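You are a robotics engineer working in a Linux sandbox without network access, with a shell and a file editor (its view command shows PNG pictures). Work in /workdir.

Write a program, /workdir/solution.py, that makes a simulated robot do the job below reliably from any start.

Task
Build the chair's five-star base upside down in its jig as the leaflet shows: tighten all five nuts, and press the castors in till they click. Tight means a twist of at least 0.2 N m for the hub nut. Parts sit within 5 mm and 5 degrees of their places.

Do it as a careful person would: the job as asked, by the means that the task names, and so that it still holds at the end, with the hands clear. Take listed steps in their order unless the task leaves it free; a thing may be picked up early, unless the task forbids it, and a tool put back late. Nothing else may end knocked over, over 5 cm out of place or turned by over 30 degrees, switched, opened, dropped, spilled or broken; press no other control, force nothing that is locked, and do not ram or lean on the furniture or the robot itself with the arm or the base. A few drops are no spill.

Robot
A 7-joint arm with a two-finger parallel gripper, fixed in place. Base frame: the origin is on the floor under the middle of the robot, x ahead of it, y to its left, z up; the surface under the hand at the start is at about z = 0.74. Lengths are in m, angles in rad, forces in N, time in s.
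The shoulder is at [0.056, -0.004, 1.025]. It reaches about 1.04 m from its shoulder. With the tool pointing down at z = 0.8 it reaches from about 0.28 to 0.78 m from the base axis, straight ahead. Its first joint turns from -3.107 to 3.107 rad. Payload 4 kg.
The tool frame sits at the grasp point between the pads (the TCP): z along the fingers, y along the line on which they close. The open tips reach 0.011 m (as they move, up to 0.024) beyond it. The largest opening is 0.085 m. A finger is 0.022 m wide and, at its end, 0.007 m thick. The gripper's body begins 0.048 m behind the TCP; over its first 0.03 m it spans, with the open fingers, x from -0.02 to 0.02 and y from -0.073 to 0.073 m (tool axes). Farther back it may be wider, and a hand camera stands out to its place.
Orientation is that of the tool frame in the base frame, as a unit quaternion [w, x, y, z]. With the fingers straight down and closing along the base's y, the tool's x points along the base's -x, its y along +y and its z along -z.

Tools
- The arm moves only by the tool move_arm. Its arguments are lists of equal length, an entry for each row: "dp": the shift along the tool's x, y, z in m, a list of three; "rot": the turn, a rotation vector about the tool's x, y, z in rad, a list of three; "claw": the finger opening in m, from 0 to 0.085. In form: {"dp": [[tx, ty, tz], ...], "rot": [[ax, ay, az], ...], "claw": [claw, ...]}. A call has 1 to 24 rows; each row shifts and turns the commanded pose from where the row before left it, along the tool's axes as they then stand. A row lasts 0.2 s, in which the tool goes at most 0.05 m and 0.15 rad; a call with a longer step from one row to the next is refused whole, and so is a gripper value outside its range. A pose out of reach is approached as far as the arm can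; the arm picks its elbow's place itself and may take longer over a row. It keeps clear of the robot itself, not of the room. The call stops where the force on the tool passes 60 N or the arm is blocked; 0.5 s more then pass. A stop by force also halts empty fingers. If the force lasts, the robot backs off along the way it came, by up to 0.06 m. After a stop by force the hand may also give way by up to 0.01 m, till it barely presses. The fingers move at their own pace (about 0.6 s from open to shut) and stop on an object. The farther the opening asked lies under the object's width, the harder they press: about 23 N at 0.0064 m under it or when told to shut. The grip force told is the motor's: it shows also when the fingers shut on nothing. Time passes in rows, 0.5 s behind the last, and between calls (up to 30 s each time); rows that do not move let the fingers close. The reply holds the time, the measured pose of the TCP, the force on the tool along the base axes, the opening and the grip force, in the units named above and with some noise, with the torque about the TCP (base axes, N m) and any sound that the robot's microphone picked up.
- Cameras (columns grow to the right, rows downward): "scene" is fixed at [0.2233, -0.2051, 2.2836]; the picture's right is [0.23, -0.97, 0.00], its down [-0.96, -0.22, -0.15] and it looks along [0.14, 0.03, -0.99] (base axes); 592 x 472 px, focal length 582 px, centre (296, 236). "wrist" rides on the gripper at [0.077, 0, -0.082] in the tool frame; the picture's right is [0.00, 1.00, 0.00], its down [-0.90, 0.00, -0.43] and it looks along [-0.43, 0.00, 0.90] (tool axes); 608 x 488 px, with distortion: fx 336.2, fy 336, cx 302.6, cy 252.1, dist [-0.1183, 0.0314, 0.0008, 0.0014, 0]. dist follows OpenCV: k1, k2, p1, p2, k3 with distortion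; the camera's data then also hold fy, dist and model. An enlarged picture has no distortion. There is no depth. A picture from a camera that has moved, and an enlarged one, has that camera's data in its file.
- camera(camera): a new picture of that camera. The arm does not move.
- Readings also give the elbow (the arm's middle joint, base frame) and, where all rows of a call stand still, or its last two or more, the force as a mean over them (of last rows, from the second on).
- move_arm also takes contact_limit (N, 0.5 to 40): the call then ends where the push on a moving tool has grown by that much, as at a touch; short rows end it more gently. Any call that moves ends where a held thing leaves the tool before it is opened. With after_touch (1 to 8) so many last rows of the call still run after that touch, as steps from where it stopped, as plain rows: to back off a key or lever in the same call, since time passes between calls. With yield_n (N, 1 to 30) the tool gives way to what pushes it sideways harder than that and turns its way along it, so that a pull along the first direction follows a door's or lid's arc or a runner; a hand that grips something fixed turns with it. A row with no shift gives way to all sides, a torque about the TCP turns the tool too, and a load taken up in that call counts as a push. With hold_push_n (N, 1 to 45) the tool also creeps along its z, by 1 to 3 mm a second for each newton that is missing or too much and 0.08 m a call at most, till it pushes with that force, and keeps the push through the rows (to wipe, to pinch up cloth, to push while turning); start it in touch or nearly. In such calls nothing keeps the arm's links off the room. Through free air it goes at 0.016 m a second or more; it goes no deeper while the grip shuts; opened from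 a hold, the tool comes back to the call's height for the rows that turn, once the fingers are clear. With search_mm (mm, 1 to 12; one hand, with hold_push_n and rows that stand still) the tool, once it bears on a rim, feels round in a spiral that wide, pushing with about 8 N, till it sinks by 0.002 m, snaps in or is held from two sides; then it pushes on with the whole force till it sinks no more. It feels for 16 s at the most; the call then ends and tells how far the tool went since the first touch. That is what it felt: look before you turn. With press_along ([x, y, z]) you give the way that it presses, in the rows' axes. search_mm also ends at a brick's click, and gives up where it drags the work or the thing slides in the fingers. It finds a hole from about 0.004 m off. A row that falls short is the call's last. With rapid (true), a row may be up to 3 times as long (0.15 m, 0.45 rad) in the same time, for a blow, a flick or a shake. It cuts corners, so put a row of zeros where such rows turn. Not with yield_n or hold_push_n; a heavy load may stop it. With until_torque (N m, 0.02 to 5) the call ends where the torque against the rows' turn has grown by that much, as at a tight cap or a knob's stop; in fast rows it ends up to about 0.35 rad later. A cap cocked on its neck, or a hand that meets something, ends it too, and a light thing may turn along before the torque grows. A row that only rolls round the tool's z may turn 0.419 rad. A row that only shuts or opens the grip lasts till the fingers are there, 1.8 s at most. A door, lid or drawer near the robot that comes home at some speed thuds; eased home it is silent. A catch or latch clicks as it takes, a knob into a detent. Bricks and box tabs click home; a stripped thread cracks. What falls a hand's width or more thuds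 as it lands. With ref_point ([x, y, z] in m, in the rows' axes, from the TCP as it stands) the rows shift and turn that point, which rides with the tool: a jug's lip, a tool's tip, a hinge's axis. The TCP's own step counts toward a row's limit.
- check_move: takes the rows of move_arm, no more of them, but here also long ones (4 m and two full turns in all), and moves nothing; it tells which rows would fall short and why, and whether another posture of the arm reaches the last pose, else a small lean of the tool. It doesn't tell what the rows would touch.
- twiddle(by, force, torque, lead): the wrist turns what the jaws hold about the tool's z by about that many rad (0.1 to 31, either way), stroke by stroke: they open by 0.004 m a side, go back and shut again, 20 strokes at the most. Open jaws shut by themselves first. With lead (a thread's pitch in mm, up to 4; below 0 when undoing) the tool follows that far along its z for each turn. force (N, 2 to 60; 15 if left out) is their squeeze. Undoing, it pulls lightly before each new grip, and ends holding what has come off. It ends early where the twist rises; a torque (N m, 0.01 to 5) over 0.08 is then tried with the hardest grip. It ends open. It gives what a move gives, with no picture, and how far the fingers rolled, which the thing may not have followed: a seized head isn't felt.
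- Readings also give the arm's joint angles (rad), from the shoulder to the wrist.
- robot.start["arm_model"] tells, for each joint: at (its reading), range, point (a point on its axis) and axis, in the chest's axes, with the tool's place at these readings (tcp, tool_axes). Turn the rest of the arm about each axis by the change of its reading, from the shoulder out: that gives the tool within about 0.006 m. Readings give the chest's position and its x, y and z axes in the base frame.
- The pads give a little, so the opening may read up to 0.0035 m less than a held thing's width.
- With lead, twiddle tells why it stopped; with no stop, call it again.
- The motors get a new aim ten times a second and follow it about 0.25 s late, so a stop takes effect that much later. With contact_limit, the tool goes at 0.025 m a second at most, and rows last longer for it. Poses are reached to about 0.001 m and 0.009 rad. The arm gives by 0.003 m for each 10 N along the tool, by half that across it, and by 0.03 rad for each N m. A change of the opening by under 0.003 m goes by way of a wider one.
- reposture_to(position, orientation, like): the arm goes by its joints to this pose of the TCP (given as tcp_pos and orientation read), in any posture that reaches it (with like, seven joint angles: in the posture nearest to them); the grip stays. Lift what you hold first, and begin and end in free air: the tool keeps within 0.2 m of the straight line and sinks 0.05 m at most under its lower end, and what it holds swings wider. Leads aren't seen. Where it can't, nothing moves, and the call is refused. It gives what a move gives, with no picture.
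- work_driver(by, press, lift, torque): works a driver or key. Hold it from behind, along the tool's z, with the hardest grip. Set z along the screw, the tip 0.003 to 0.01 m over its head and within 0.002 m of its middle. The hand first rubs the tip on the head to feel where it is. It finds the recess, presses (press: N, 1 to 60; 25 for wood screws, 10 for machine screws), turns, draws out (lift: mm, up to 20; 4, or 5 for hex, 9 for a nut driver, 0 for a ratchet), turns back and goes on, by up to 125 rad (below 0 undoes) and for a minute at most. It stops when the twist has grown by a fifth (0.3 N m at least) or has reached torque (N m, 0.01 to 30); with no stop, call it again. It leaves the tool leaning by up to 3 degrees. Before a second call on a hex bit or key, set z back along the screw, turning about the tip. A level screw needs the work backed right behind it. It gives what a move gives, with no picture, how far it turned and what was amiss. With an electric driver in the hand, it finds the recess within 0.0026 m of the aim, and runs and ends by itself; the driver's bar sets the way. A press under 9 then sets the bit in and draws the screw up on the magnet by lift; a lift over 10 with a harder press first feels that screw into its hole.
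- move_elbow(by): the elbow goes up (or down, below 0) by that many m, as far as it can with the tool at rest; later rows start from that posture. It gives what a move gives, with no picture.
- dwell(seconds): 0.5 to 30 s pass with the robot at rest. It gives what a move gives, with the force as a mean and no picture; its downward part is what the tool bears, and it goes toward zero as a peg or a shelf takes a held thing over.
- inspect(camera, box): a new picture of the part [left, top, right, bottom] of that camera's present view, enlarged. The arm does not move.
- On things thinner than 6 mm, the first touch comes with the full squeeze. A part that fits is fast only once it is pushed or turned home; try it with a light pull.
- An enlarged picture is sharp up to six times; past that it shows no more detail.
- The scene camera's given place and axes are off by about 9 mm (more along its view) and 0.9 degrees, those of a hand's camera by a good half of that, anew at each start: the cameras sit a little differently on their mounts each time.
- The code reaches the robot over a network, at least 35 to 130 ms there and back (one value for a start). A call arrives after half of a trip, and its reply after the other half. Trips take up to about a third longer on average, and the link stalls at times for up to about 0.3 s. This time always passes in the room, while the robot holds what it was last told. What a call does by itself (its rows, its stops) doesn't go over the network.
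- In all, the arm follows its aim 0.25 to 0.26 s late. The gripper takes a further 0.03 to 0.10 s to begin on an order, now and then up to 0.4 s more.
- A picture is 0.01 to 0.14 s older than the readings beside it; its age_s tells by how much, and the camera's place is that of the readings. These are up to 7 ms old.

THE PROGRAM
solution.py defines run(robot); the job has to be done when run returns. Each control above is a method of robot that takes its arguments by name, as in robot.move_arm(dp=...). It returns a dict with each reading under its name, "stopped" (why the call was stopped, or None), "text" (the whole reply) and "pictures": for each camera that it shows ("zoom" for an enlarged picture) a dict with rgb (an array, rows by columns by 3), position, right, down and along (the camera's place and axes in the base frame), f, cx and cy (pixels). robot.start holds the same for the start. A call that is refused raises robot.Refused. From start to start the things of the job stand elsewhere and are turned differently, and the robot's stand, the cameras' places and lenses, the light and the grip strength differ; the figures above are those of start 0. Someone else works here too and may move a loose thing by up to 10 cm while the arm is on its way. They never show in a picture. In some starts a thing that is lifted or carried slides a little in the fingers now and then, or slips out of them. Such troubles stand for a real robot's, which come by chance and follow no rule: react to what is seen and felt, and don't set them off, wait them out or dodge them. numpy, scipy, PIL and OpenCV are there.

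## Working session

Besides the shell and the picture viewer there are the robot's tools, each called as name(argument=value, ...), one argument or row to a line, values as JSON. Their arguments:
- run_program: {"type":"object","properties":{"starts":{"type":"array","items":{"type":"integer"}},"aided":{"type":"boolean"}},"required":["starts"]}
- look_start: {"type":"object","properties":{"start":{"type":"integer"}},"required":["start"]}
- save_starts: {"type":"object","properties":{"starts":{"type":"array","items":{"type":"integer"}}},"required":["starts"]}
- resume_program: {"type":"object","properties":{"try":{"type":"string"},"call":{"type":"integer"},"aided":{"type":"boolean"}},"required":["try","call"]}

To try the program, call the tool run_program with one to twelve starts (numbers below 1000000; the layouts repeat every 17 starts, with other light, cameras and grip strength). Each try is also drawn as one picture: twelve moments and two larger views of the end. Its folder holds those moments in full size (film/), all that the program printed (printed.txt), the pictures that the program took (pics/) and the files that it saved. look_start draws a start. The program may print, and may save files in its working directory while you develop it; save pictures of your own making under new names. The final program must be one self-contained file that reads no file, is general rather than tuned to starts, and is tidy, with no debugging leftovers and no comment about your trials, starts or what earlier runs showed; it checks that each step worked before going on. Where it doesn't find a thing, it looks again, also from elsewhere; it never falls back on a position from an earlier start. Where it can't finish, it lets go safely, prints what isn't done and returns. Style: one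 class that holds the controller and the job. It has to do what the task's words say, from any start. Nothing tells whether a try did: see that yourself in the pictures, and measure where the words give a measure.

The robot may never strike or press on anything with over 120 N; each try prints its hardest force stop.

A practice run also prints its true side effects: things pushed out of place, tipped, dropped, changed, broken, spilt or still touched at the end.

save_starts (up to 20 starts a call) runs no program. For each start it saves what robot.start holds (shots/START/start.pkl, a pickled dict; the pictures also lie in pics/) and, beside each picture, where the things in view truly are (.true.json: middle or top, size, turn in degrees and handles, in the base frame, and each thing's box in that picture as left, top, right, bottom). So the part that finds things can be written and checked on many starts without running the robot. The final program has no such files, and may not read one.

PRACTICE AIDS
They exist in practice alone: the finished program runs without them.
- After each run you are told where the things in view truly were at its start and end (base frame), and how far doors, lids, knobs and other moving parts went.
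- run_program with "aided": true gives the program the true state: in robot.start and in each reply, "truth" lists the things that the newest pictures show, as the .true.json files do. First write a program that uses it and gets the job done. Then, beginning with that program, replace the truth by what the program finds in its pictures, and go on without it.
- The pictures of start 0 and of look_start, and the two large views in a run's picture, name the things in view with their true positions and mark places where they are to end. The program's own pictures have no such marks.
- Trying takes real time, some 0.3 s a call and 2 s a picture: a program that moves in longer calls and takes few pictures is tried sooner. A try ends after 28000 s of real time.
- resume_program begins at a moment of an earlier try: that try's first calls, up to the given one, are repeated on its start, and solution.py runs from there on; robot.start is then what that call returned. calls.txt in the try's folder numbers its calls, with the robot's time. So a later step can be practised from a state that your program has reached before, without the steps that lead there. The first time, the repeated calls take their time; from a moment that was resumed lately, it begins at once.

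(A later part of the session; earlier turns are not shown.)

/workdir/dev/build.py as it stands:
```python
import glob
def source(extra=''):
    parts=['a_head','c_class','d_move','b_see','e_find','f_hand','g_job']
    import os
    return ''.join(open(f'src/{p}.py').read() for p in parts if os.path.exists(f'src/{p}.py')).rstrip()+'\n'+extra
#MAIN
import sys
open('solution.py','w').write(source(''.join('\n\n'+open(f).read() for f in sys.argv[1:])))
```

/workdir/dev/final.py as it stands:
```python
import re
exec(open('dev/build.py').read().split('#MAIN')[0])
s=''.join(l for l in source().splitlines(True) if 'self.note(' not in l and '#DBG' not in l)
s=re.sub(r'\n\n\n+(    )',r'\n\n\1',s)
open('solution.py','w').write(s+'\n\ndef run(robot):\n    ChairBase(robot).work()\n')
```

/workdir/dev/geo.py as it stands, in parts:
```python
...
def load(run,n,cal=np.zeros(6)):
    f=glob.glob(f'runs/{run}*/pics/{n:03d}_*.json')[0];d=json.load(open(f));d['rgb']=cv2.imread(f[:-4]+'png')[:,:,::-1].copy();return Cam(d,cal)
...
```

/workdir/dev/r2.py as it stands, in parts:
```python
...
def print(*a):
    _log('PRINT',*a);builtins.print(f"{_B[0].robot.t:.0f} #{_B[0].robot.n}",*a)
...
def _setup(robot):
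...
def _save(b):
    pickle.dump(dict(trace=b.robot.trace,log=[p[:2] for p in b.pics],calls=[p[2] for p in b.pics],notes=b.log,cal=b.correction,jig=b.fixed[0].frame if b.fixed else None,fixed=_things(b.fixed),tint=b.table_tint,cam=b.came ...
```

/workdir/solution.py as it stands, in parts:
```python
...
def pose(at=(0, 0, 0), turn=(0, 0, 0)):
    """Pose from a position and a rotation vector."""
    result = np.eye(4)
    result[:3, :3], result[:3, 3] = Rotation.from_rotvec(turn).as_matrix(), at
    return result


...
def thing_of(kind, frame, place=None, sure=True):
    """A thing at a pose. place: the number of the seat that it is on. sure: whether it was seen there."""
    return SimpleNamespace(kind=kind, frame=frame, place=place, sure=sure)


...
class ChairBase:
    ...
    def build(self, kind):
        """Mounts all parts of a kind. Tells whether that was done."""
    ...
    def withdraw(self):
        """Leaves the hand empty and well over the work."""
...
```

View /workdir/dev/v0.png

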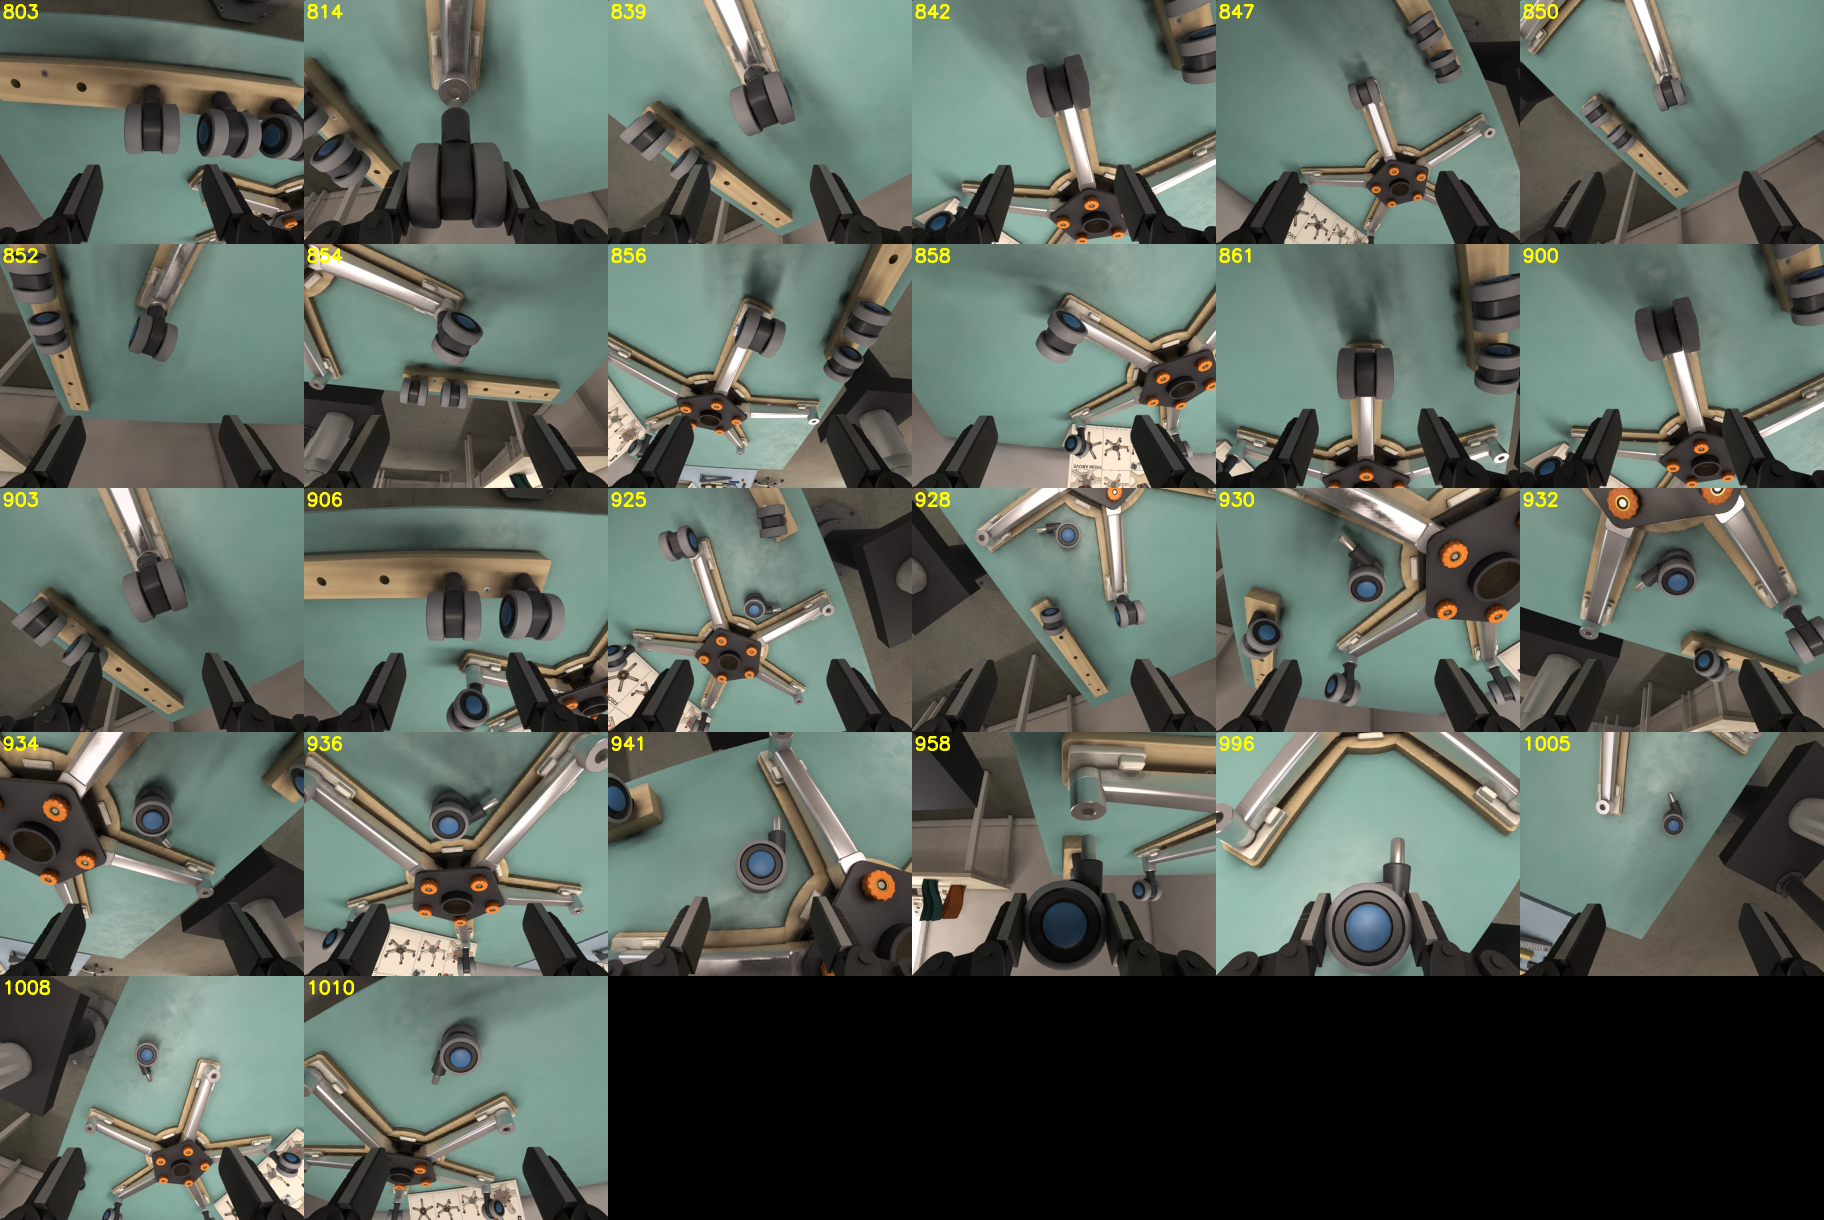

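View /workdir/dev/v1.png

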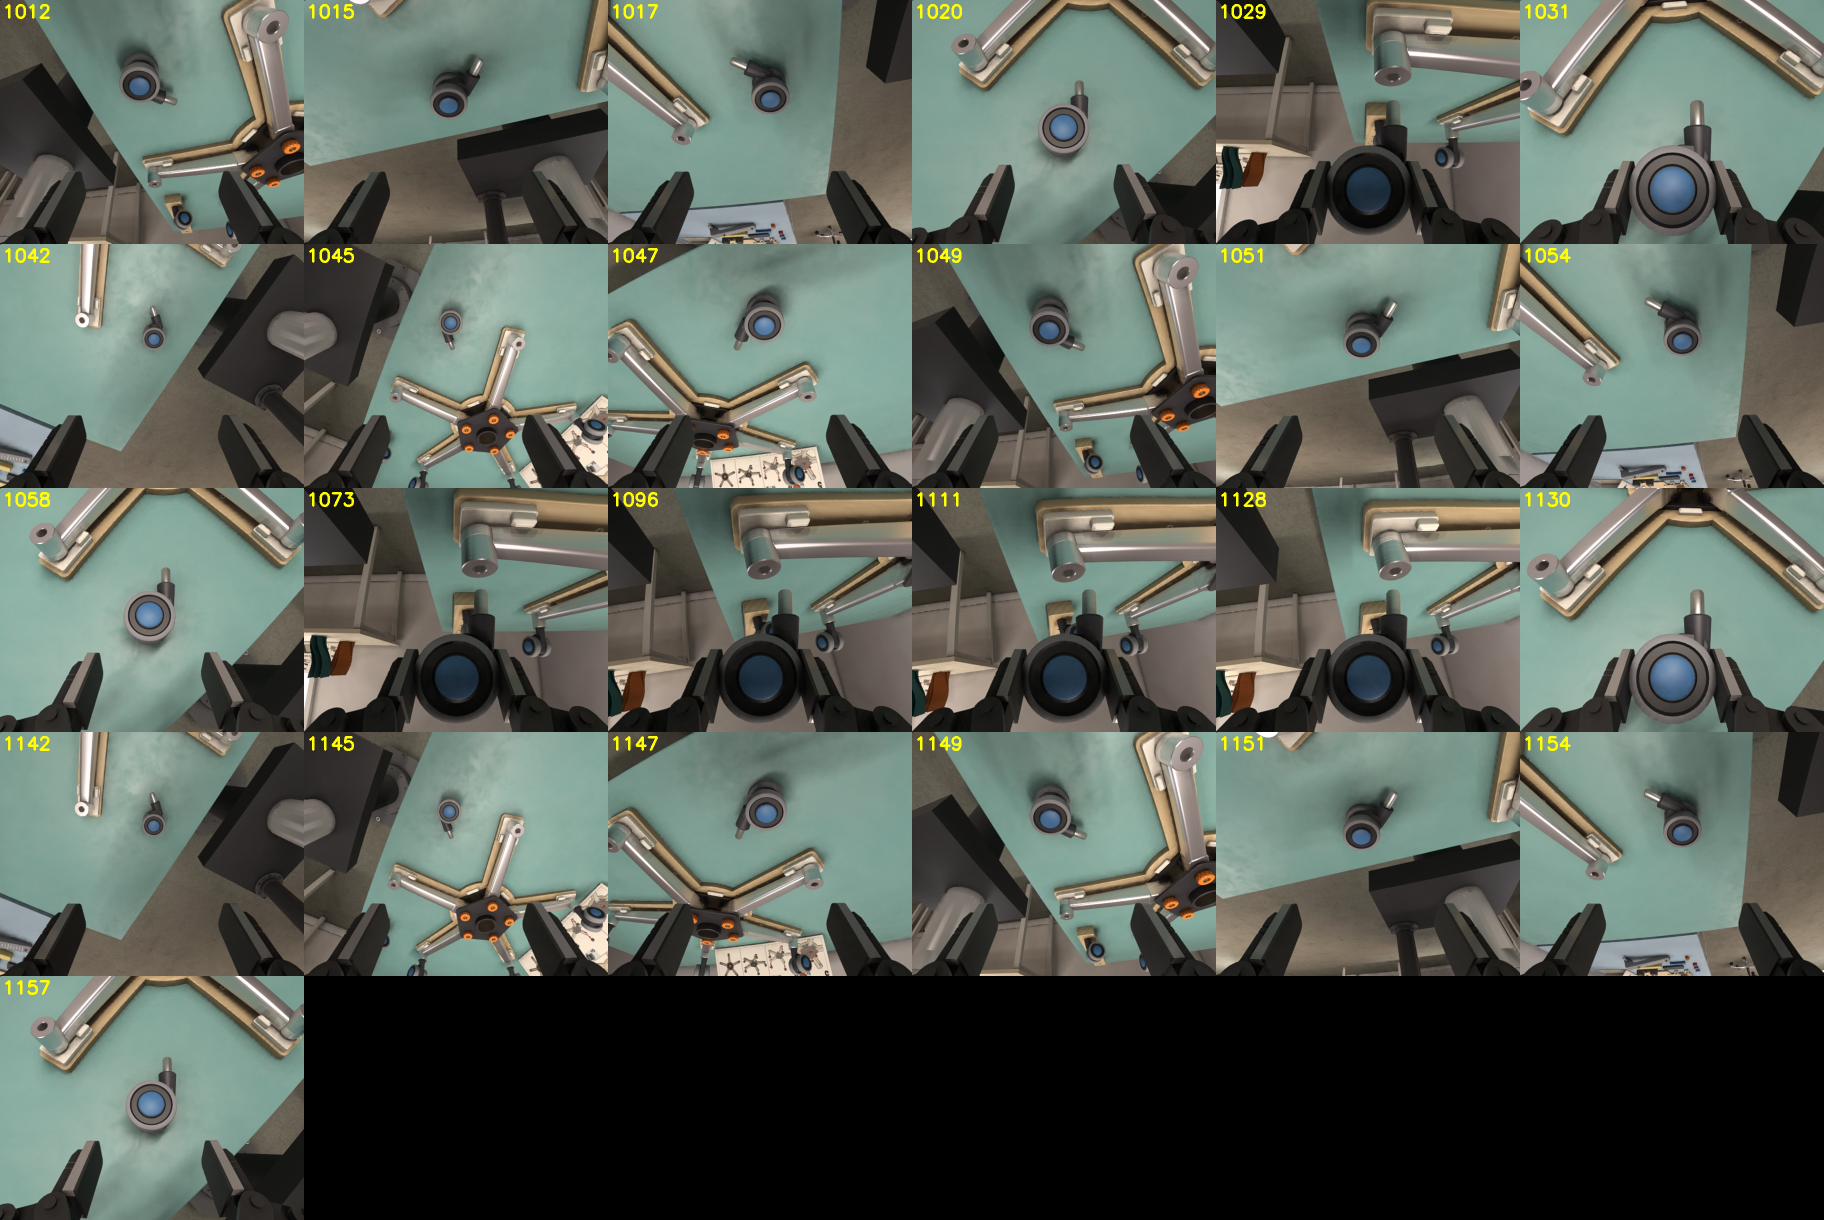

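View /workdir/dev/v2.png

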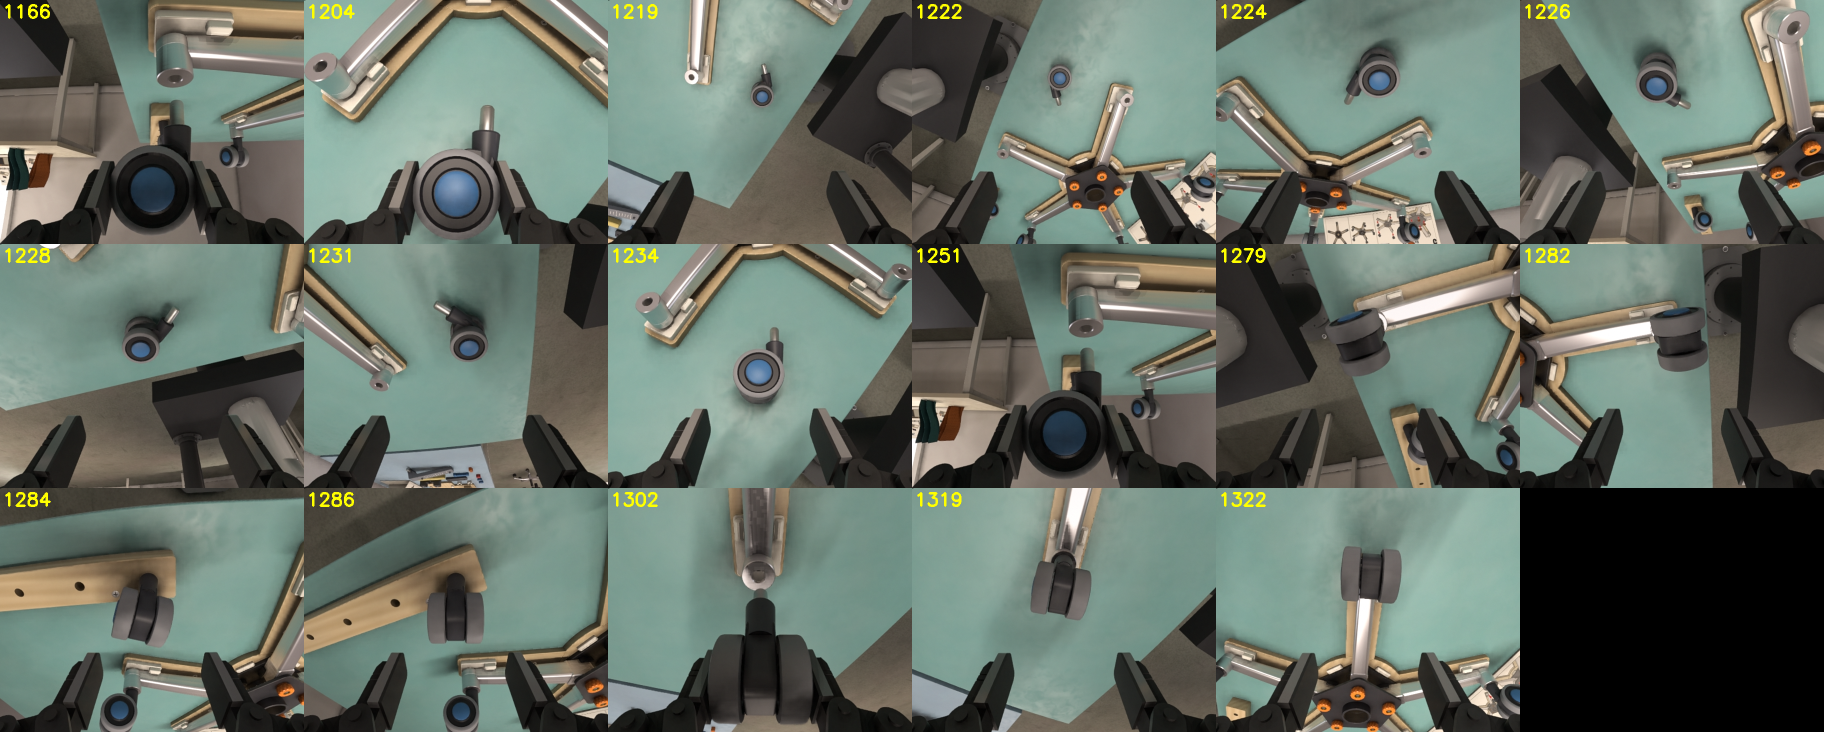

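```bash
cd /workdir; cat dev/r2.py dev/r7.py dev/lg.sh; grep -n "self.note(" src/f_hand.py src/g_job.py | cut -c1-220; python3 dev/build.py dev/r2.py dev/r7.py; wc -l solution.py
```

```text
import pickle, traceback, builtins, time
_LOG=open('log.txt','w');_B=[None]
def _log(*a):
    r=_B[0].robot if _B[0] else None
    builtins.print(f"{r.t:7.1f} #{r.n}" if r else '',*a,file=_LOG);_LOG.flush()
def print(*a):
    _log('PRINT',*a);builtins.print(f"{_B[0].robot.t:.0f} #{_B[0].robot.n}",*a)
def _things(l): return [(t.kind.name,t.frame.copy(),t.place,t.sure) for t in l]
def _note(self,tag,kind,a,b,val):
    d=inv(b)@a if tag!='grip' else a@inv(b)
    if tag=='grip':
        t=(placed(a,kind.pins[0] if kind.fold==1 else (0,0,0))-placed(b,kind.pins[0] if kind.fold==1 else (0,0,0)))
    else: t=a[:3,3]-b[:3,3]
    more=''
    if tag=='locate':
        m=placed(a,kind.middle);tr=[x for l in self.truths[-4:] for x in l or [] if kind.name in x['name']]
        tr=min(tr,key=lambda x:norm(x['centre']-m)) if tr else {}
        more=f"at {m.round(3)} tilt {np.degrees(tilt(a)):.0f} yaw {np.degrees(yaw(a)):.0f} att {attitude_of(kind,a)} TRUTH {tr.get('centre')} {tr.get('tilt')} {tr.get('yaw')}"
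        self.events.append(dict(kind=kind.name,frame=a,point=b[:3,3],pics=(len(self.pics)-4,len(self.pics)),built=_things(self.built),loose=_things(self.loose)))
    _log(f"{tag:7s} {kind.name:6s} d {np.round(t*1000,1)} r {np.round(rotation(d),3)} {np.round(float(val),2) if not isinstance(val,tuple) else val} w {self.width:.4f} {more}")
    self.log.append(dict(tag=tag,kind=kind.name,a=a,b=b,pic=len(self.pics)-1))
ChairBase.note=_note
class _Count:
    def __init__(s,r): s.r=r;s.n=0;s.t=0;s.Refused=r.Refused;s.start=r.start;s.truth=None;s.drop=None;s.b=None;s.trace=[];s.limit=4500
    def __getattr__(s,k):
        f=getattr(s.r,k)
        def g(**kw):
            s.n+=1;dropped=False
            if k=='move_arm' and s.drop is not None and s.b.held and s.b.carrying:
                n=len(kw['dp'])
                if s.drop<n:
                    m=min(n,s.drop+2)
                    kw=dict(dp=kw['dp'][:m],rot=kw['rot'][:m],claw=[c if i<s.drop else min(.085,s.b.held.kind.width+.012) for i,c in enumerate(kw['claw'][:m])]);s.drop=None;dropped=True
                else: s.drop-=n
            if s.t>s.limit: raise SystemExit('sim time limit')
            r=f(**kw);s.trace.append((s.n,k,r.get('t'),r.get('tcp_pos'),r.get('orientation'),r.get('joint angles'),r.get('force'),r.get('width'),kw if k!='camera' else None,r.get('text') if k=='move_arm' else None));s.t=r.get('t',s.t);s.truth=r.get('truth')
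            if dropped: r=dict(r,stopped='the held thing left the tool (injected)')
            if 'search_mm' in kw: _log('SEARCH',r['text'][:400].replace('\n',' | '))
            if r.get('heard') or (r.get('stopped') and k!='twiddle'): _log(f"  {k}: heard {r.get('heard')} stopped {r.get('stopped')} F {r.get('force')} at {r.get('tcp_pos')} q {r.get('joint angles')}")
            return r
        return g
def _setup(robot):
    np.set_printoptions(precision=4,suppress=True,linewidth=200)
    b=_B[0]=ChairBase(_Count(robot));b.robot.b=b;b.log=[];b.pics=[];b.truths=[];b.events=[];b.carrying=False;pic=b.picture
    def picture():
        v=pic();b.pics.append((b.tool,b.width,b.robot.n));b.truths.append(b.robot.truth);return v
    b.picture=picture
    stock=b.take_stock
    def take_stock():
        stock();_log('stock',[t.kind.name for t in b.fixed],[sum(t.kind is k for t in b.loose) for k in b.kinds]);b.stock=_things(b.loose)
    b.take_stock=take_stock
    trav=b.travel
    def travel(target):
        b.carrying=True
        try: trav(target)
        finally: b.carrying=False
    b.travel=travel
    grasp=b.grasp
    def grasp_(p):
        k=p.thing.kind;_log(f"PLAN {k.name} at {middle_of(p.thing).round(3)} att {attitude_of(k,p.thing.frame)} cost {p.cost:.2f} place {p.place} pinch {np.round(p.pinch,3)} lean {np.pi-tilt(p.tool):.2f} -> att {attitude_of(k,p.goal)} at {placed(p.goal,k.middle).round(3)} lean {np.pi-tilt(p.goal@inv(p.grip)):.2f}");grasp(p)
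    b.grasp=grasp_
    rep=b.untangle
    def untangle(): _log('UNTANGLE',np.round(b.joints,2),b.tool[:3,3]);rep();_log('   ->',np.round(b.joints,2))
    b.untangle=untangle
    dr=b.drag
    def drag(t): _log('DRAG',t.kind.name,middle_of(t).round(3));dr(t);_log('   dragged',middle_of(t).round(3),b.force)
    b.drag=drag
    return b
def _save(b):
    pickle.dump(dict(trace=b.robot.trace,log=[p[:2] for p in b.pics],calls=[p[2] for p in b.pics],notes=b.log,cal=b.correction,jig=b.fixed[0].frame if b.fixed else None,fixed=_things(b.fixed),tint=b.table_tint,cam=b.camera_in_tool,desk=b.desk and b.desk.points[b.desk.vertices],truths=b.truths,events=b.events,stock=getattr(b,'stock',None),built=_things(b.built),loose=_things(b.loose)),open('state.pkl','wb'))
def run(robot):
    b=_setup(robot);b.robot.limit=6000
    try: b.work()
    except SystemExit as e: print(e)
    finally: _save(b)
#!/bin/bash
# lg.sh RUN t0 t1 : condensed log
awk -v a=$2 -v b=$3 '$1>=a && $1<=b' runs/$1/log.txt | grep -v " base \| click " | sed 's/stopped in row.*got F/touch F/; s/move_arm: //; s/  */ /g' | awk '/ lead /{l=$0;next}{if(l)print l;l="";print}' | cut -c1-${4:-170}
src/f_hand.py:181:        self.note("pick", kind, frame, thing.frame, support)
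src/f_hand.py:241:        self.note("grip", kind, inv(view.tool) @ frame, held.grip, support)
src/g_job.py:59:            self.note("base", base.kind, frame, base.frame, support)
src/g_job.py:99:            self.note("lead", kind, self.tool @ self.held.grip, seat, self.force[2] - free)
src/g_job.py:103:                    self.note("search", kind, self.tool @ self.held.grip, seat, self.force[2] - free)
src/g_job.py:146:        self.note("low", self.held.kind, self.tool @ self.held.grip, seat, self.force[2])
src/g_job.py:155:            self.note("click", self.castor, self.tool @ self.held.grip, seat, self.force[2])
src/g_job.py:163:                self.note("pull", self.castor, self.tool @ self.held.grip, seat, self.force[2])
src/g_job.py:186:            self.note("twiddle", self.nut, self.tool, seat, (rolled, reply["stopped"]))
src/g_job.py:210:        self.note("review", kind, frame, guess, support)
1805 solution.py
```

run_program(
  starts=[57],
)

```text
start 57: the program ran to its end; ended at 2397 s after 974 calls; force stops 0; side effects: none; picture: runs/034_start57/film.png
truly, at the start (base frame, m): base hub middle [0.781, -0.45, 0.769], turned -66.0 degrees; clamp plate middle [0.52, -0.483, 0.751], turned -75.0 degrees; chair leg middle [0.36, 0.404, 0.759], turned 88.0 degrees; chair leg middle [0.444, 0.373, 0.759], turned 100.0 degrees; chair leg middle [0.53, 0.393, 0.759], turned 84.0 degrees; chair leg middle [0.611, 0.305, 0.759], turned 80.0 degrees; chair leg middle [0.807, 0.378, 0.759], turned 63.0 degrees; hub nut middle [0.373, 0.142, 0.747], turned -89.0 degrees; twin castor middle [0.33, -0.267, 0.791], turned -5.0 degrees; hub nut middle [0.356, 0.071, 0.747], turned -78.0 degrees; twin castor middle [0.33, -0.345, 0.791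], turned 0.0 degrees; hub nut middle [0.278, 0.106, 0.747], turned -91.0 degrees; twin castor middle [0.33, -0.423, 0.791], turned 5.0 degrees; hub nut middle [0.346, 0.241, 0.747], turned -100.0 degrees; twin castor middle [0.33, -0.507, 0.791], turned -5.0 degrees; hub nut middle [0.294, 0.198, 0.747], turned -94.0 degrees
truly, at the end (base frame, m): base hub middle [0.582, -0.055, 0.782], turned 55.0 degrees; clamp plate middle [0.574, -0.057, 0.803], turned -17.0 degrees; chair leg middle [0.408, -0.051, 0.779], turned -180.0 degrees; chair leg middle [0.524, 0.109, 0.779], turned 108.0 degrees; chair leg middle [0.524, -0.21, 0.779], turned -108.0 degrees; chair leg middle [0.71, 0.05, 0.779], turned 36.0 degrees; chair leg middle [0.712, -0.148, 0.779], turned -36.0 degrees; hub nut middle [0.51, -0.051, 0.805], turned -120.0 degrees; twin castor middle [0.29, -0.052, 0.821], turned -180.0 degrees; hub nut middle [0.555, 0.012, 0.805], turned -109.0 degrees; twin castor middle [0.488, 0.222, 0.821], turned 108.0 degrees; hub nut middle [0.556, -0.113, 0.805], turned -161.0 degrees; twin castor middle [0.806, 0.12, 0.821], turned 36.0 degrees; hub nut middle [0.629, -0.011, 0.805], turned -147.0 degrees; twin castor middle [0.808, -0.217, 0.821], turned -36.0 degrees; hub nut middle [0.629, -0.089, 0.805], turned -161.0 degrees
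161 #77 leg: the fingers closed to 0.000 m and not on the leg
1966 #735 castor: the castor slipped out of the fingers
2396 #974 The base is built.
```

```bash
cd /workdir; python3 dev/final.py; cmp solution.py runs/033_start57/solution.py && echo "final restored, same as run 033"; awk '$1>=1950 && $1<=2400' runs/034_start57/log.txt | grep -v " base " | sed 's/stopped in row.*got F/touch F/; s/move_arm: //; s/  */ /g' | cut -c1-190 | head -90
```

```text
final restored, same as run 033
 1965.6 #735 heard None stopped stopped in row 16: the held thing left the tool; the commanded pose is now the measured one F [1.9, 1.6, 0.2] at [0.4998, -0.5258, 0.8645] q [-0.82, 0.935, 0.
 1965.6 #735 PRINT castor: the castor slipped out of the fingers
 1996.3 #751 locate castor d [27.3 49.8 -8.7] r [ 0.921 -1.536 0.786] 0.72 w 0.0853 at [ 0.576 -0.344 0.767] tilt 99 yaw -118 att 1 TRUTH None None None
 2035.4 #755 pick castor d [ 0. -0.1 0. ] r [ 0.002 0. -0. ] 0.72 w 0.0661 
 2035.4 #755 PLAN castor at [ 0.577 -0.344 0.767] att 1 cost 0.28 place 3 pinch [0.019 0. 0.063] lean 0.90 -> att 0 at [ 0.488 -0.323 0.821] lean 0.82
 2051.1 #764 grip castor d [ 1.1 1.2 -1.9] r [-0.001 0.056 -0.003] 0.63 w 0.0524 
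 2066.3 #778 lead castor d [-0.5 -0. 21.8] r [ 0.001 -0.003 0.002] 0.29 w 0.0524 
 2068.1 #779 lead castor d [ 0.9 0.7 21.8] r [ 0.002 0.004 -0.001] 0.26 w 0.0524 
 2069.9 #780 lead castor d [ 1.1 0.6 20.8] r [ 0.004 0.007 -0.002] 3.95 w 0.0524 
 2083.3 #781 SEARCH t: 2083.3 | tcp_pos: [0.4847, -0.3318, 0.8477] | orientation: [0.337, -0.527, 0.74, 0.245] | force: [0.1, 0.1, 1.5] | mean force: [-0.05, -0.19, 1.51] | wrist_torque: [0.
 2083.3 #781 heard None stopped stopped in row 3: it sank and bears again, or is held from two sides; the commanded pose is now the measured one F [0.1, 0.1, 1.5] at [0.4847, -0.3318, 0.8477
 2083.3 #781 search castor d [-1.6 -3.5 5.7] r [-0.006 -0.021 -0.019] 3.08 w 0.0524 
 2084.8 #782 click castor d [-0. -0. 5.7] r [-0.006 -0.022 -0.02 ] -0.12 w 0.0524 
 2086.0 #783 click castor d [-0. -0. 5.7] r [-0.006 -0.022 -0.02 ] -0.35 w 0.0524 
 2087.2 #784 click castor d [ 0. -0.1 5.5] r [-0.008 -0.019 -0.015] 3.83 w 0.0524 
 2088.5 #785 click castor d [ 0. -0.3 5.2] r [-0.005 -0.016 -0.018] 4.95 w 0.0524 
 2089.7 #786 click castor d [ 0.1 -0.5 4.7] r [-0.004 -0.017 -0.017] 7.73 w 0.0524 
 2091.0 #787 click castor d [ 0. -0. 4.4] r [-0.005 -0.018 -0.016] 7.4 w 0.0524 
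 2092.2 #788 click castor d [-0.2 0. 4. ] r [-0.008 -0.019 -0.015] 8.04 w 0.0524 
 2093.4 #789 click castor d [ 0.1 -0.2 3.5] r [-0.005 -0.018 -0.016] 9.82 w 0.0524 
 2094.7 #790 click castor d [ 0.1 -0.3 3.1] r [-0.004 -0.019 -0.015] 11.6 w 0.0524 
 2095.9 #791 click castor d [ 0.2 -0.1 2.7] r [-0.003 -0.02 -0.015] 11.67 w 0.0524 
 2097.2 #792 click castor d [ 0.3 -0.1 2.2] r [-0.001 -0.018 -0.015] 14.49 w 0.0524 
 2098.4 #793 click castor d [ 0.3 -0. 1.5] r [-0.005 -0.017 -0.013] 14.66 w 0.0524 
 2099.6 #794 click castor d [ 0.5 -0.1 0.8] r [-0.003 -0.019 -0.012] 16.43 w 0.0524 
 2100.9 #795 heard snap stopped None F [-4.2, 5.9, 17.7] at [0.4855, -0.3304, 0.8421] q [-0.92, 1.148, 0.227, 0.948, -0.798, 1.74, -0.665]
 2100.9 #795 click castor d [0.9 1.8 0.3] r [-0.003 -0.015 -0.011] 18.38 w 0.0524 
 2113.7 #802 review castor d [0.3 0.2 1.3] r [-0.002 0.006 -0.008] 0.75 w 0.0666 
 2123.2 #805 pick castor d [-0.4 0.1 0. ] r [ 0. 0. -0.006] 0.66 w 0.0666 
 2123.2 #805 PLAN castor at [ 0.329 -0.506 0.792] att 0 cost 0.11 place 4 pinch [0.019 0. 0.063] lean 0.30 -> att 0 at [ 0.807 -0.216 0.821] lean 0.35
 2148.8 #820 grip castor d [-0.5 -0.4 0.9] r [-0.002 -0.002 -0.004] 0.68 w 0.0525 
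 2159.0 #828 lead castor d [ 0.1 -0.7 22.2] r [-0.004 0.005 0.002] 0.08 w 0.0525 
 2160.8 #829 lead castor d [ 0.8 -0.6 21.8] r [ 0.008 -0.004 0.002] 2.56 w 0.0525 
 2164.9 #830 SEARCH t: 2164.9 | tcp_pos: [0.8058, -0.2157, 0.8513] | orientation: [0.16, 0.306, 0.937, -0.056] | force: [-2.0, 3.1, 0.8] | mean force: [0.3, 0.47, -0.2] | wrist_torque: [-0.0
 2164.9 #830 heard snap stopped stopped in row 3: it sank and bears again, or is held from two sides; the commanded pose is now the measured one F [-2.0, 3.1, 0.8] at [0.8058, -0.2157, 0.851
 2164.9 #830 search castor d [-1.6 0.6 1.1] r [-0.007 0.008 -0. ] 1.02 w 0.0525 
 2166.4 #831 click castor d [0. 0. 1.1] r [-0.007 0.008 -0. ] -0.02 w 0.0525 
 2179.9 #838 review castor d [-1.1 0.8 1.2] r [-0.002 -0.009 0.007] 0.8 w 0.0661 
 2184.6 #840 pick castor d [ 0.3 -0.1 0. ] r [-0. 0. 0.003] 0.68 w 0.0656 
 2184.6 #840 PLAN castor at [ 0.329 -0.423 0.792] att 0 cost 0.10 place 0 pinch [0.019 0. 0.063] lean 0.24 -> att 0 at [0.805 0.122 0.821] lean 0.29
 2206.8 #855 grip castor d [-0.5 -0.4 0.9] r [ 0.007 -0.008 -0.021] 0.73 w 0.0527 
 2222.7 #870 lead castor d [-0.2 0.4 22.2] r [ 0.005 0.003 -0.004] 0.21 w 0.0527 
 2224.5 #871 lead castor d [-0.5 0.1 20.8] r [ 0.002 -0.005 0.004] 0.13 w 0.0527 
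 2226.3 #872 lead castor d [-0.5 -0.4 20.4] r [-0.005 0.004 -0.004] 2.31 w 0.0527 
 2230.7 #873 SEARCH t: 2230.7 | tcp_pos: [0.8041, 0.1188, 0.852] | orientation: [0.142, -0.299, 0.942, 0.051] | force: [0.1, -0.4, 0.7] | mean force: [-1.3, -0.6, -0.32] | wrist_torque: [0.0
 2230.7 #873 heard None stopped stopped in row 3: it sank and bears again, or is held from two sides; the commanded pose is now the measured one F [0.1, -0.4, 0.7] at [0.8041, 0.1188, 0.852]
 2230.7 #873 search castor d [-0.6 0.2 1.9] r [-0.002 -0.021 0.004] 0.97 w 0.0527 
 2232.1 #874 click castor d [ 0. -0.1 1.9] r [-0.002 -0.021 0.004] 0.56 w 0.0527 
 2233.3 #875 click castor d [ 0.3 -0.1 1.8] r [-0.005 -0.024 0.004] 1.26 w 0.0527 
 2234.6 #876 click castor d [ 0.1 -0.1 1.7] r [-0.006 -0.022 0.003] 3.63 w 0.0527 
 2235.8 #877 heard snap stopped None F [-0.6, -1.6, 3.8] at [0.804, 0.1182, 0.8508] q [0.183, 1.073, 0.286, 0.768, -0.469, 1.093, -2.431]
 2235.8 #877 click castor d [ 0. -0.6 0.7] r [-0.002 -0.023 0.004] 3.5 w 0.0527 
 2249.8 #884 review castor d [-0.8 -0.5 1.1] r [-0.007 -0.009 -0.004] 0.75 w 0.0668 
 2260.7 #887 pick castor d [0.4 0.2 0. ] r [ 0. 0. -0.002] 0.69 w 0.0668 
 2260.7 #887 PLAN castor at [ 0.329 -0.345 0.792] att 0 cost 0.10 place 1 pinch [0.019 0. 0.063] lean 0.18 -> att 0 at [0.486 0.224 0.821] lean 0.23
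 2277.4 #896 grip castor d [-1.5 0.5 0.8] r [-0.002 -0.005 -0.006] 0.69 w 0.0523 
 2285.9 #902 lead castor d [ 0.5 0.4 22.2] r [-0.004 -0.004 0. ] -0.14 w 0.0523 
 2287.8 #903 lead castor d [-0.1 -0.2 20.5] r [0.003 0.004 0.002] -0.07 w 0.0523 
 2289.6 #904 lead castor d [ 0.3 -0.4 19.2] r [ 0.001 -0.003 0.001] -0.48 w 0.0523 
 2291.5 #905 lead castor d [ 0.3 -0.3 19.1] r [ 0.001 -0. 0.001] 0.63 w 0.0523 
 2293.3 #906 lead castor d [ 0.1 -0.3 18.3] r [ 0.003 0.001 -0.001] 1.21 w 0.0523 
 2296.4 #908 click castor d [ 0. -0.1 5.1] r [ 0.001 -0. -0.004] 0.6 w 0.0523 
 2297.6 #909 click castor d [ 0.1 -0.2 4.2] r [ 0.001 -0. -0.004] -0.16 w 0.0523 
 2298.8 #910 click castor d [0.4 0.1 2.3] r [-0.006 0.002 -0.002] 1.2 w 0.0523 
 2300.1 #911 heard snap stopped None F [-0.2, -2.1, 3.6] at [0.4884, 0.221, 0.8517] q [0.391, 0.618, 0.098, 1.705, -0.384, 0.853, -1.318]
 2300.1 #911 click castor d [ 0.4 -0.4 1.2] r [-0.003 -0.004 -0.004] 2.77 w 0.0523 
 2311.5 #918 review castor d [ 0.3 -1.3 1.5] r [-0.002 0.003 0.003] 0.81 w 0.0656 
 2323.3 #921 pick castor d [0.7 0.2 0. ] r [ 0. -0. -0.005] 0.69 w 0.0656 
 2323.3 #921 PLAN castor at [ 0.329 -0.266 0.792] att 0 cost 0.03 place 2 pinch [0.019 0. 0.063] lean 0.18 -> att 0 at [ 0.288 -0.051 0.821] lean 0.23
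 2344.2 #936 grip castor d [-1.9 0.3 1.1] r [-0.001 -0.008 0.005] 0.66 w 0.0524 
 2361.1 #952 lead castor d [ 0.8 -0.5 22.2] r [0.006 0.002 0.006] 0.04 w 0.0524 
 2363.0 #953 lead castor d [ 0. 0.6 20.6] r [-0.003 -0. -0.004] 0.08 w 0.0524 
 2364.8 #954 lead castor d [ 0.2 0.3 19.2] r [-0.001 -0. -0.005] -0.1 w 0.0524 
 2366.8 #955 lead castor d [ 0.3 0.5 18.7] r [-0.002 -0. 0.003] 0.07 w 0.0524 
 2368.7 #956 lead castor d [ 0. 0.5 17.3] r [-0.002 -0. 0.003] -0.15 w 0.0524 
 2371.6 #958 click castor d [ 0.3 -0.7 6.4] r [-0.003 0.002 -0.002] -0.8 w 0.0524 
 2372.8 #959 click castor d [ 0.3 -0.8 5.1] r [-0.003 -0. -0.004] -0.31 w 0.0524 
 2374.0 #960 click castor d [ 0.5 -0.8 3. ] r [-0.003 -0. -0.004] -0.38 w 0.0524 
 2375.3 #961 click castor d [ 0.5 -0.8 2.7] r [-0.003 -0. -0.004] -0.39 w 0.0524 
 2376.5 #962 click castor d [ 0.5 -0.8 1.9] r [-0.003 -0. -0.004] 1.3 w 0.0524 
 2377.7 #963 click castor d [ 0.5 -0.8 1.7] r [-0.003 -0. -0.004] 3.04 w 0.0524 
 2379.0 #964 heard snap stopped None F [-1.6, 5.2, 8.0] at [0.2908, -0.0514, 0.8463] q [-0.188, 0.356, -0.017, 2.257, 0.065, 0.754, 0.134]
 2379.0 #964 click castor d [ 1. -0.6 1.1] r [-0.001 -0.004 -0.001] 7.5 w 0.0524 
 2392.5 #971 review castor d [0.1 0. 1. ] r [-0.001 -0.014 -0.003] 0.77 w 0.0658 
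```

```bash
cd /workdir; cat > dev/res57.py <<'E'
# builds a logging solution.py that goes on in 033_start57 after the castor's fall
import sys,pickle,base64,subprocess
st=pickle.load(open('runs/034_start57/state.pkl','rb'))
built=[t for t in st['built'] if not (t[0]=='castor' and t[2] in (1,2))]
rack=[t for t in st['stock'] if t[0]=='castor']; rack=[max(rack,key=lambda t:t[1][1,3])]
d=dict(cal=st['cal'],tint=st['tint'],fixed=st['fixed'],desk=st['desk'],built=built,loose=rack)
open('dev/r6.py','w').write(f'''
def run(robot):
    import base64
    d=pickle.loads(base64.b64decode({base64.b64encode(pickle.dumps(d))!r}))
    b=_setup(robot);K={{k.name:k for k in (b.jig,b.fittings,b.rack,b.leaflet)+b.kinds}};R=lambda l:[thing_of(K[t[0]],*t[1:]) for t in l]
    b.correction,b.table_tint,b.fixed,b.desk=d['cal'],d['tint'],R(d['fixed']),ConvexHull(d['desk']);b.table=b.fixed[0].frame[2,3]
    b.built=R(d['built']);b.loose=[thing_of(b.castor,pose((0.43,-0.13,0.75)),sure=False)]+R(d['loose'])
    b.chance=np.random.default_rng({sys.argv[2] if len(sys.argv)>2 else 0})
    b.robot.limit=robot.start['t']+{sys.argv[1] if len(sys.argv)>1 else 500}
    try: b.build(b.castor);b.withdraw();print('end')
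    except SystemExit as x: print(x)
    finally: _save(b)
''')
subprocess.run('python3 dev/build.py dev/r2.py dev/r6.py',shell=True)
E
python3 dev/res57.py 600; python3 -c "import solution"; sed -n 858,874p runs/033_start57/calls.txt; rm -f log.txt
```

```text
858 2192.8 s move_arm
859 2194.5 s move_arm
860 2196.6 s move_arm
861 2196.7 s camera
862 2202.5 s move_arm
863 2204.2 s move_arm
864 2204.3 s camera
865 2207.7 s move_arm
866 2207.8 s camera
867 2212.0 s move_arm
868 2212.1 s camera
869 2216.2 s move_arm
870 2216.3 s camera
871 2220.4 s move_arm
872 2220.5 s camera
873 2252.0 s move_arm
874 2253.3 s move_elbow
```

resume_program(
  try="033_start57",
  call=864,
)

```text
start 57: the program ran to its end; ended at 2570 s after 201 calls; force stops 0; side effects: none; picture: runs/035_start57/film.png
truly, at the start (base frame, m): base hub middle [0.781, -0.45, 0.769], turned -66.0 degrees; clamp plate middle [0.52, -0.483, 0.751], turned -75.0 degrees; chair leg middle [0.36, 0.404, 0.759], turned 88.0 degrees; chair leg middle [0.444, 0.373, 0.759], turned 100.0 degrees; chair leg middle [0.53, 0.393, 0.759], turned 84.0 degrees; chair leg middle [0.611, 0.305, 0.759], turned 80.0 degrees; chair leg middle [0.807, 0.378, 0.759], turned 63.0 degrees; hub nut middle [0.373, 0.142, 0.747], turned -89.0 degrees; twin castor middle [0.33, -0.267, 0.791], turned -5.0 degrees; hub nut middle [0.356, 0.071, 0.747], turned -78.0 degrees; twin castor middle [0.33, -0.345, 0.791], turned 0.0 degrees; hub nut middle [0.278, 0.106, 0.747], turned -91.0 degrees; twin castor middle [0.33, -0.423, 0.791], turned 5.0 degrees; hub nut middle [0.346, 0.241, 0.747], turned -100.0 degrees; twin castor middle [0.33, -0.507, 0.791], turned -5.0 degrees; hub nut middle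 [0.294, 0.198, 0.747], turned -94.0 degrees
truly, at the end (base frame, m): base hub middle [0.581, -0.055, 0.782], turned 54.0 degrees; clamp plate middle [0.573, -0.058, 0.803], turned -18.0 degrees; chair leg middle [0.406, -0.051, 0.779], turned 180.0 degrees; chair leg middle [0.523, 0.109, 0.779], turned 108.0 degrees; chair leg middle [0.522, -0.211, 0.779], turned -108.0 degrees; chair leg middle [0.711, 0.048, 0.779], turned 36.0 degrees; chair leg middle [0.71, -0.15, 0.779], turned -36.0 degrees; hub nut middle [0.509, -0.051, 0.805], turned -120.0 degrees; twin castor middle [0.486, 0.222, 0.821], turned 109.0 degrees; hub nut middle [0.554, 0.012, 0.805], turned -113.0 degrees; twin castor middle [0.288, -0.051, 0.821], turned -179.0 degrees; hub nut middle [0.554, -0.113, 0.805], turned 165.0 degrees; twin castor middle [0.485, -0.323, 0.821], turned -108.0 degrees; hub nut middle [0.628, -0.012, 0.805], turned -149.0 degrees; twin castor middle [0.807, 0.118, 0.821], turned 36.0 degrees; hub nut middle [0.628, -0.089, 0.805], turned 174.0 degrees
2342 #71 castor: the castor did not click in
2569 #201 end
```

```bash
cd /workdir; python3 dev/final.py; cmp solution.py dev/final_a.py && echo "final restored"; awk '$1<=2500' runs/035_start57/log.txt | sed 's/stopped in row.*got F/touch F/; s/move_arm: //; s/  */ /g' | cut -c1-175 | head -100
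```

```text
final restored
 2230.9 #13 locate castor d [-49.8 35.3 1.5] r [-1.007 1.474 -1.473] 0.73 w 0.0853 at [ 0.433 -0.127 0.767] tilt 90 yaw -111 att 3 TRUTH None None None
 2265.7 #16 pick castor d [-0.3 0.2 0. ] r [-0. -0.016 0. ] 0.72 w 0.0664 
 2265.7 #16 PLAN castor at [ 0.433 -0.127 0.767] att 3 cost 1.18 place 2 pinch [ 0.019 -0.018 0.063] lean 0.72 -> att 0 at [ 0.289 -0.051 0.821] lean 0.85
 2281.6 #27 grip castor d [ 0.8 -21.1 1.3] r [ 0.213 0.018 -0.222] 0.4 w 0.0501 
 2281.6 #27 base leg d [-2.3 1.3 0. ] r [0. 0. 0.011] 0.56 w 0.0501 
 2293.8 #37 lead castor d [ 1.1 -0. 22.5] r [ 0.003 0.007 -0.002] -0.12 w 0.0501 
 2295.6 #38 lead castor d [-0.7 -0.7 20. ] r [ 0.007 -0.002 -0.001] -0.23 w 0.0501 
 2297.4 #39 lead castor d [-0.2 0.2 19.9] r [-0.005 -0.006 -0.001] -0.1 w 0.0501 
 2299.3 #40 lead castor d [ 0.2 0.7 18. ] r [ 0.002 0.006 -0.001] -0.01 w 0.0501 
 2301.1 #41 lead castor d [ 0.1 -0.3 16.5] r [ 0.002 -0.001 0.001] -0.17 w 0.0501 
 2304.0 #43 click castor d [ 1.9 -0.3 8.2] r [0.001 0.016 0.005] 3.4 w 0.0501 
 2305.3 #44 click castor d [ 2.4 -0.6 7.5] r [0.001 0.017 0.003] 2.52 w 0.0501 
 2306.5 #45 click castor d [2. 0.1 6.3] r [0.002 0.017 0.004] 3.59 w 0.0497 
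 2307.7 #46 click castor d [2. 0.1 6.1] r [0.002 0.017 0.004] 2.9 w 0.0497 
 2309.0 #47 click castor d [ 2.3 -0.2 5.1] r [0. 0.018 0.006] 3.09 w 0.0497 
 2310.2 #48 click castor d [ 2.7 -0.4 4.1] r [0.001 0.016 0.005] 2.96 w 0.0497 
 2311.5 #49 click castor d [ 2.7 -0.2 2.1] r [0.002 0.015 0.005] 2.73 w 0.0497 
 2312.7 #50 click castor d [ 2.8 -1. -0.2] r [0.001 0.014 0.004] 2.23 w 0.0497 
 2313.9 #51 click castor d [ 2.6 -0.7 -1. ] r [0.001 0.014 0.004] 2.76 w 0.0497 
 2315.2 #52 click castor d [ 2.4 0.1 -2.4] r [0.001 0.014 0.004] 2.55 w 0.0497 
 2316.4 #53 click castor d [ 2.2 0.6 -2.9] r [0.001 0.016 0.009] 1.74 w 0.0497 
 2317.7 #54 click castor d [ 1.9 0.3 -4.3] r [0.001 0.016 0.005] 2.15 w 0.0497 
 2318.9 #55 click castor d [ 1.4 0.3 -5.7] r [0.002 0.012 0.003] 2.27 w 0.0497 
 2320.1 #56 click castor d [ 1.7 0.1 -6.9] r [0.001 0.014 0.004] 1.63 w 0.0497 
 2341.6 #71 PRINT castor: the castor did not click in
 2346.4 #73 grip castor d [-0.8 16.8 -0.1] r [-0.166 -0.021 0.187] 0.48 w 0.0497 
 2357.2 #83 heard None stopped touch F [0.1, -0.5, -0.5] at [0.3674, 0.1429, 0.7913] q [-0.735, 1.114, -0.997, 2.004, 0.312, 0.712, 1.73]
 2390.9 #101 locate castor d [ 0.5 47.2 -1.2] r [-0.376 2.016 -2.013] 0.79 w 0.0851 at [0.363 0.157 0.767] tilt 90 yaw -159 att 3 TRUTH None None None
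 2422.3 #104 pick castor d [-0.1 -0.1 0. ] r [-0. -0.003 -0. ] 0.76 w 0.0666 
 2422.3 #104 PLAN castor at [0.363 0.157 0.767] att 3 cost 1.20 place 2 pinch [ 0.019 -0.018 0.063] lean 0.78 -> att 0 at [ 0.287 -0.052 0.821] lean 0.79
 2437.6 #115 grip castor d [-2.2 -0.3 -0.2] r [-0.002 0.001 0.004] 0.71 w 0.0499 
 2437.6 #115 base leg d [-0.2 0.1 0. ] r [0. 0. 0.] 0.58 w 0.0499 
 2449.4 #125 lead castor d [-0. 0.7 21.2] r [ 0.001 -0.001 -0.005] -0.14 w 0.0499 
 2451.3 #126 lead castor d [-0.3 0.3 20. ] r [ 0.001 -0.001 -0.005] -0.18 w 0.0499 
 2453.1 #127 lead castor d [ 0. -0.5 18.9] r [-0.001 -0.001 0.005] -0.14 w 0.0499 
 2454.9 #128 lead castor d [ 0. -0.5 18.8] r [-0.001 -0.001 0.005] -0.29 w 0.0499 
 2456.8 #129 lead castor d [-0.1 -0.7 16.9] r [-0.001 -0.003 -0.005] -0.53 w 0.0499 
 2459.7 #131 click castor d [0. 0.2 7.2] r [-0.002 0.007 0.005] -1.1 w 0.0499 
 2460.9 #132 click castor d [0.2 0.6 7.1] r [0. 0.009 0.004] -0.63 w 0.0499 
 2462.1 #133 click castor d [0.1 1. 5.7] r [-0.002 0.007 0.005] -1.27 w 0.0499 
 2463.4 #134 click castor d [0.2 0.9 4.7] r [0.001 0.008 0.002] -0.39 w 0.0499 
 2464.6 #135 click castor d [0.3 1. 3.7] r [0.003 0.009 0.004] -0.22 w 0.0499 
 2465.9 #136 click castor d [0.2 1.2 2.3] r [-0.002 0.007 0.005] 0.39 w 0.0499 
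 2467.1 #137 click castor d [0.3 1.1 2. ] r [0.002 0.009 0.003] 2.03 w 0.0499 
 2468.3 #138 heard snap stopped None F [2.8, -2.5, 7.6] at [0.2847, -0.028, 0.8428] q [0.874, 0.614, 0.216, 2.37, 0.684, 0.826, 0.286]
 2468.3 #138 click castor d [0.3 0.9 1. ] r [0.002 0.003 0.003] 6.94 w 0.0499 
 2481.1 #145 base leg d [ 0.1 -0.6 0. ] r [ 0. 0. -0.004] 0.56 w 0.0654 
 2481.1 #145 review castor d [-0.2 0.7 1.1] r [-0.001 -0.008 -0.001] 0.75 w 0.0654 
 2485.7 #147 pick castor d [ 41.6 -16.7 0. ] r [-0.142 0. 2.843] 0.77 w 0.0654 
 2492.8 #150 pick castor d [-40.4 15.1 -0. ] r [ 0.156 0. -3.113] 0.64 w 0.0654 
```

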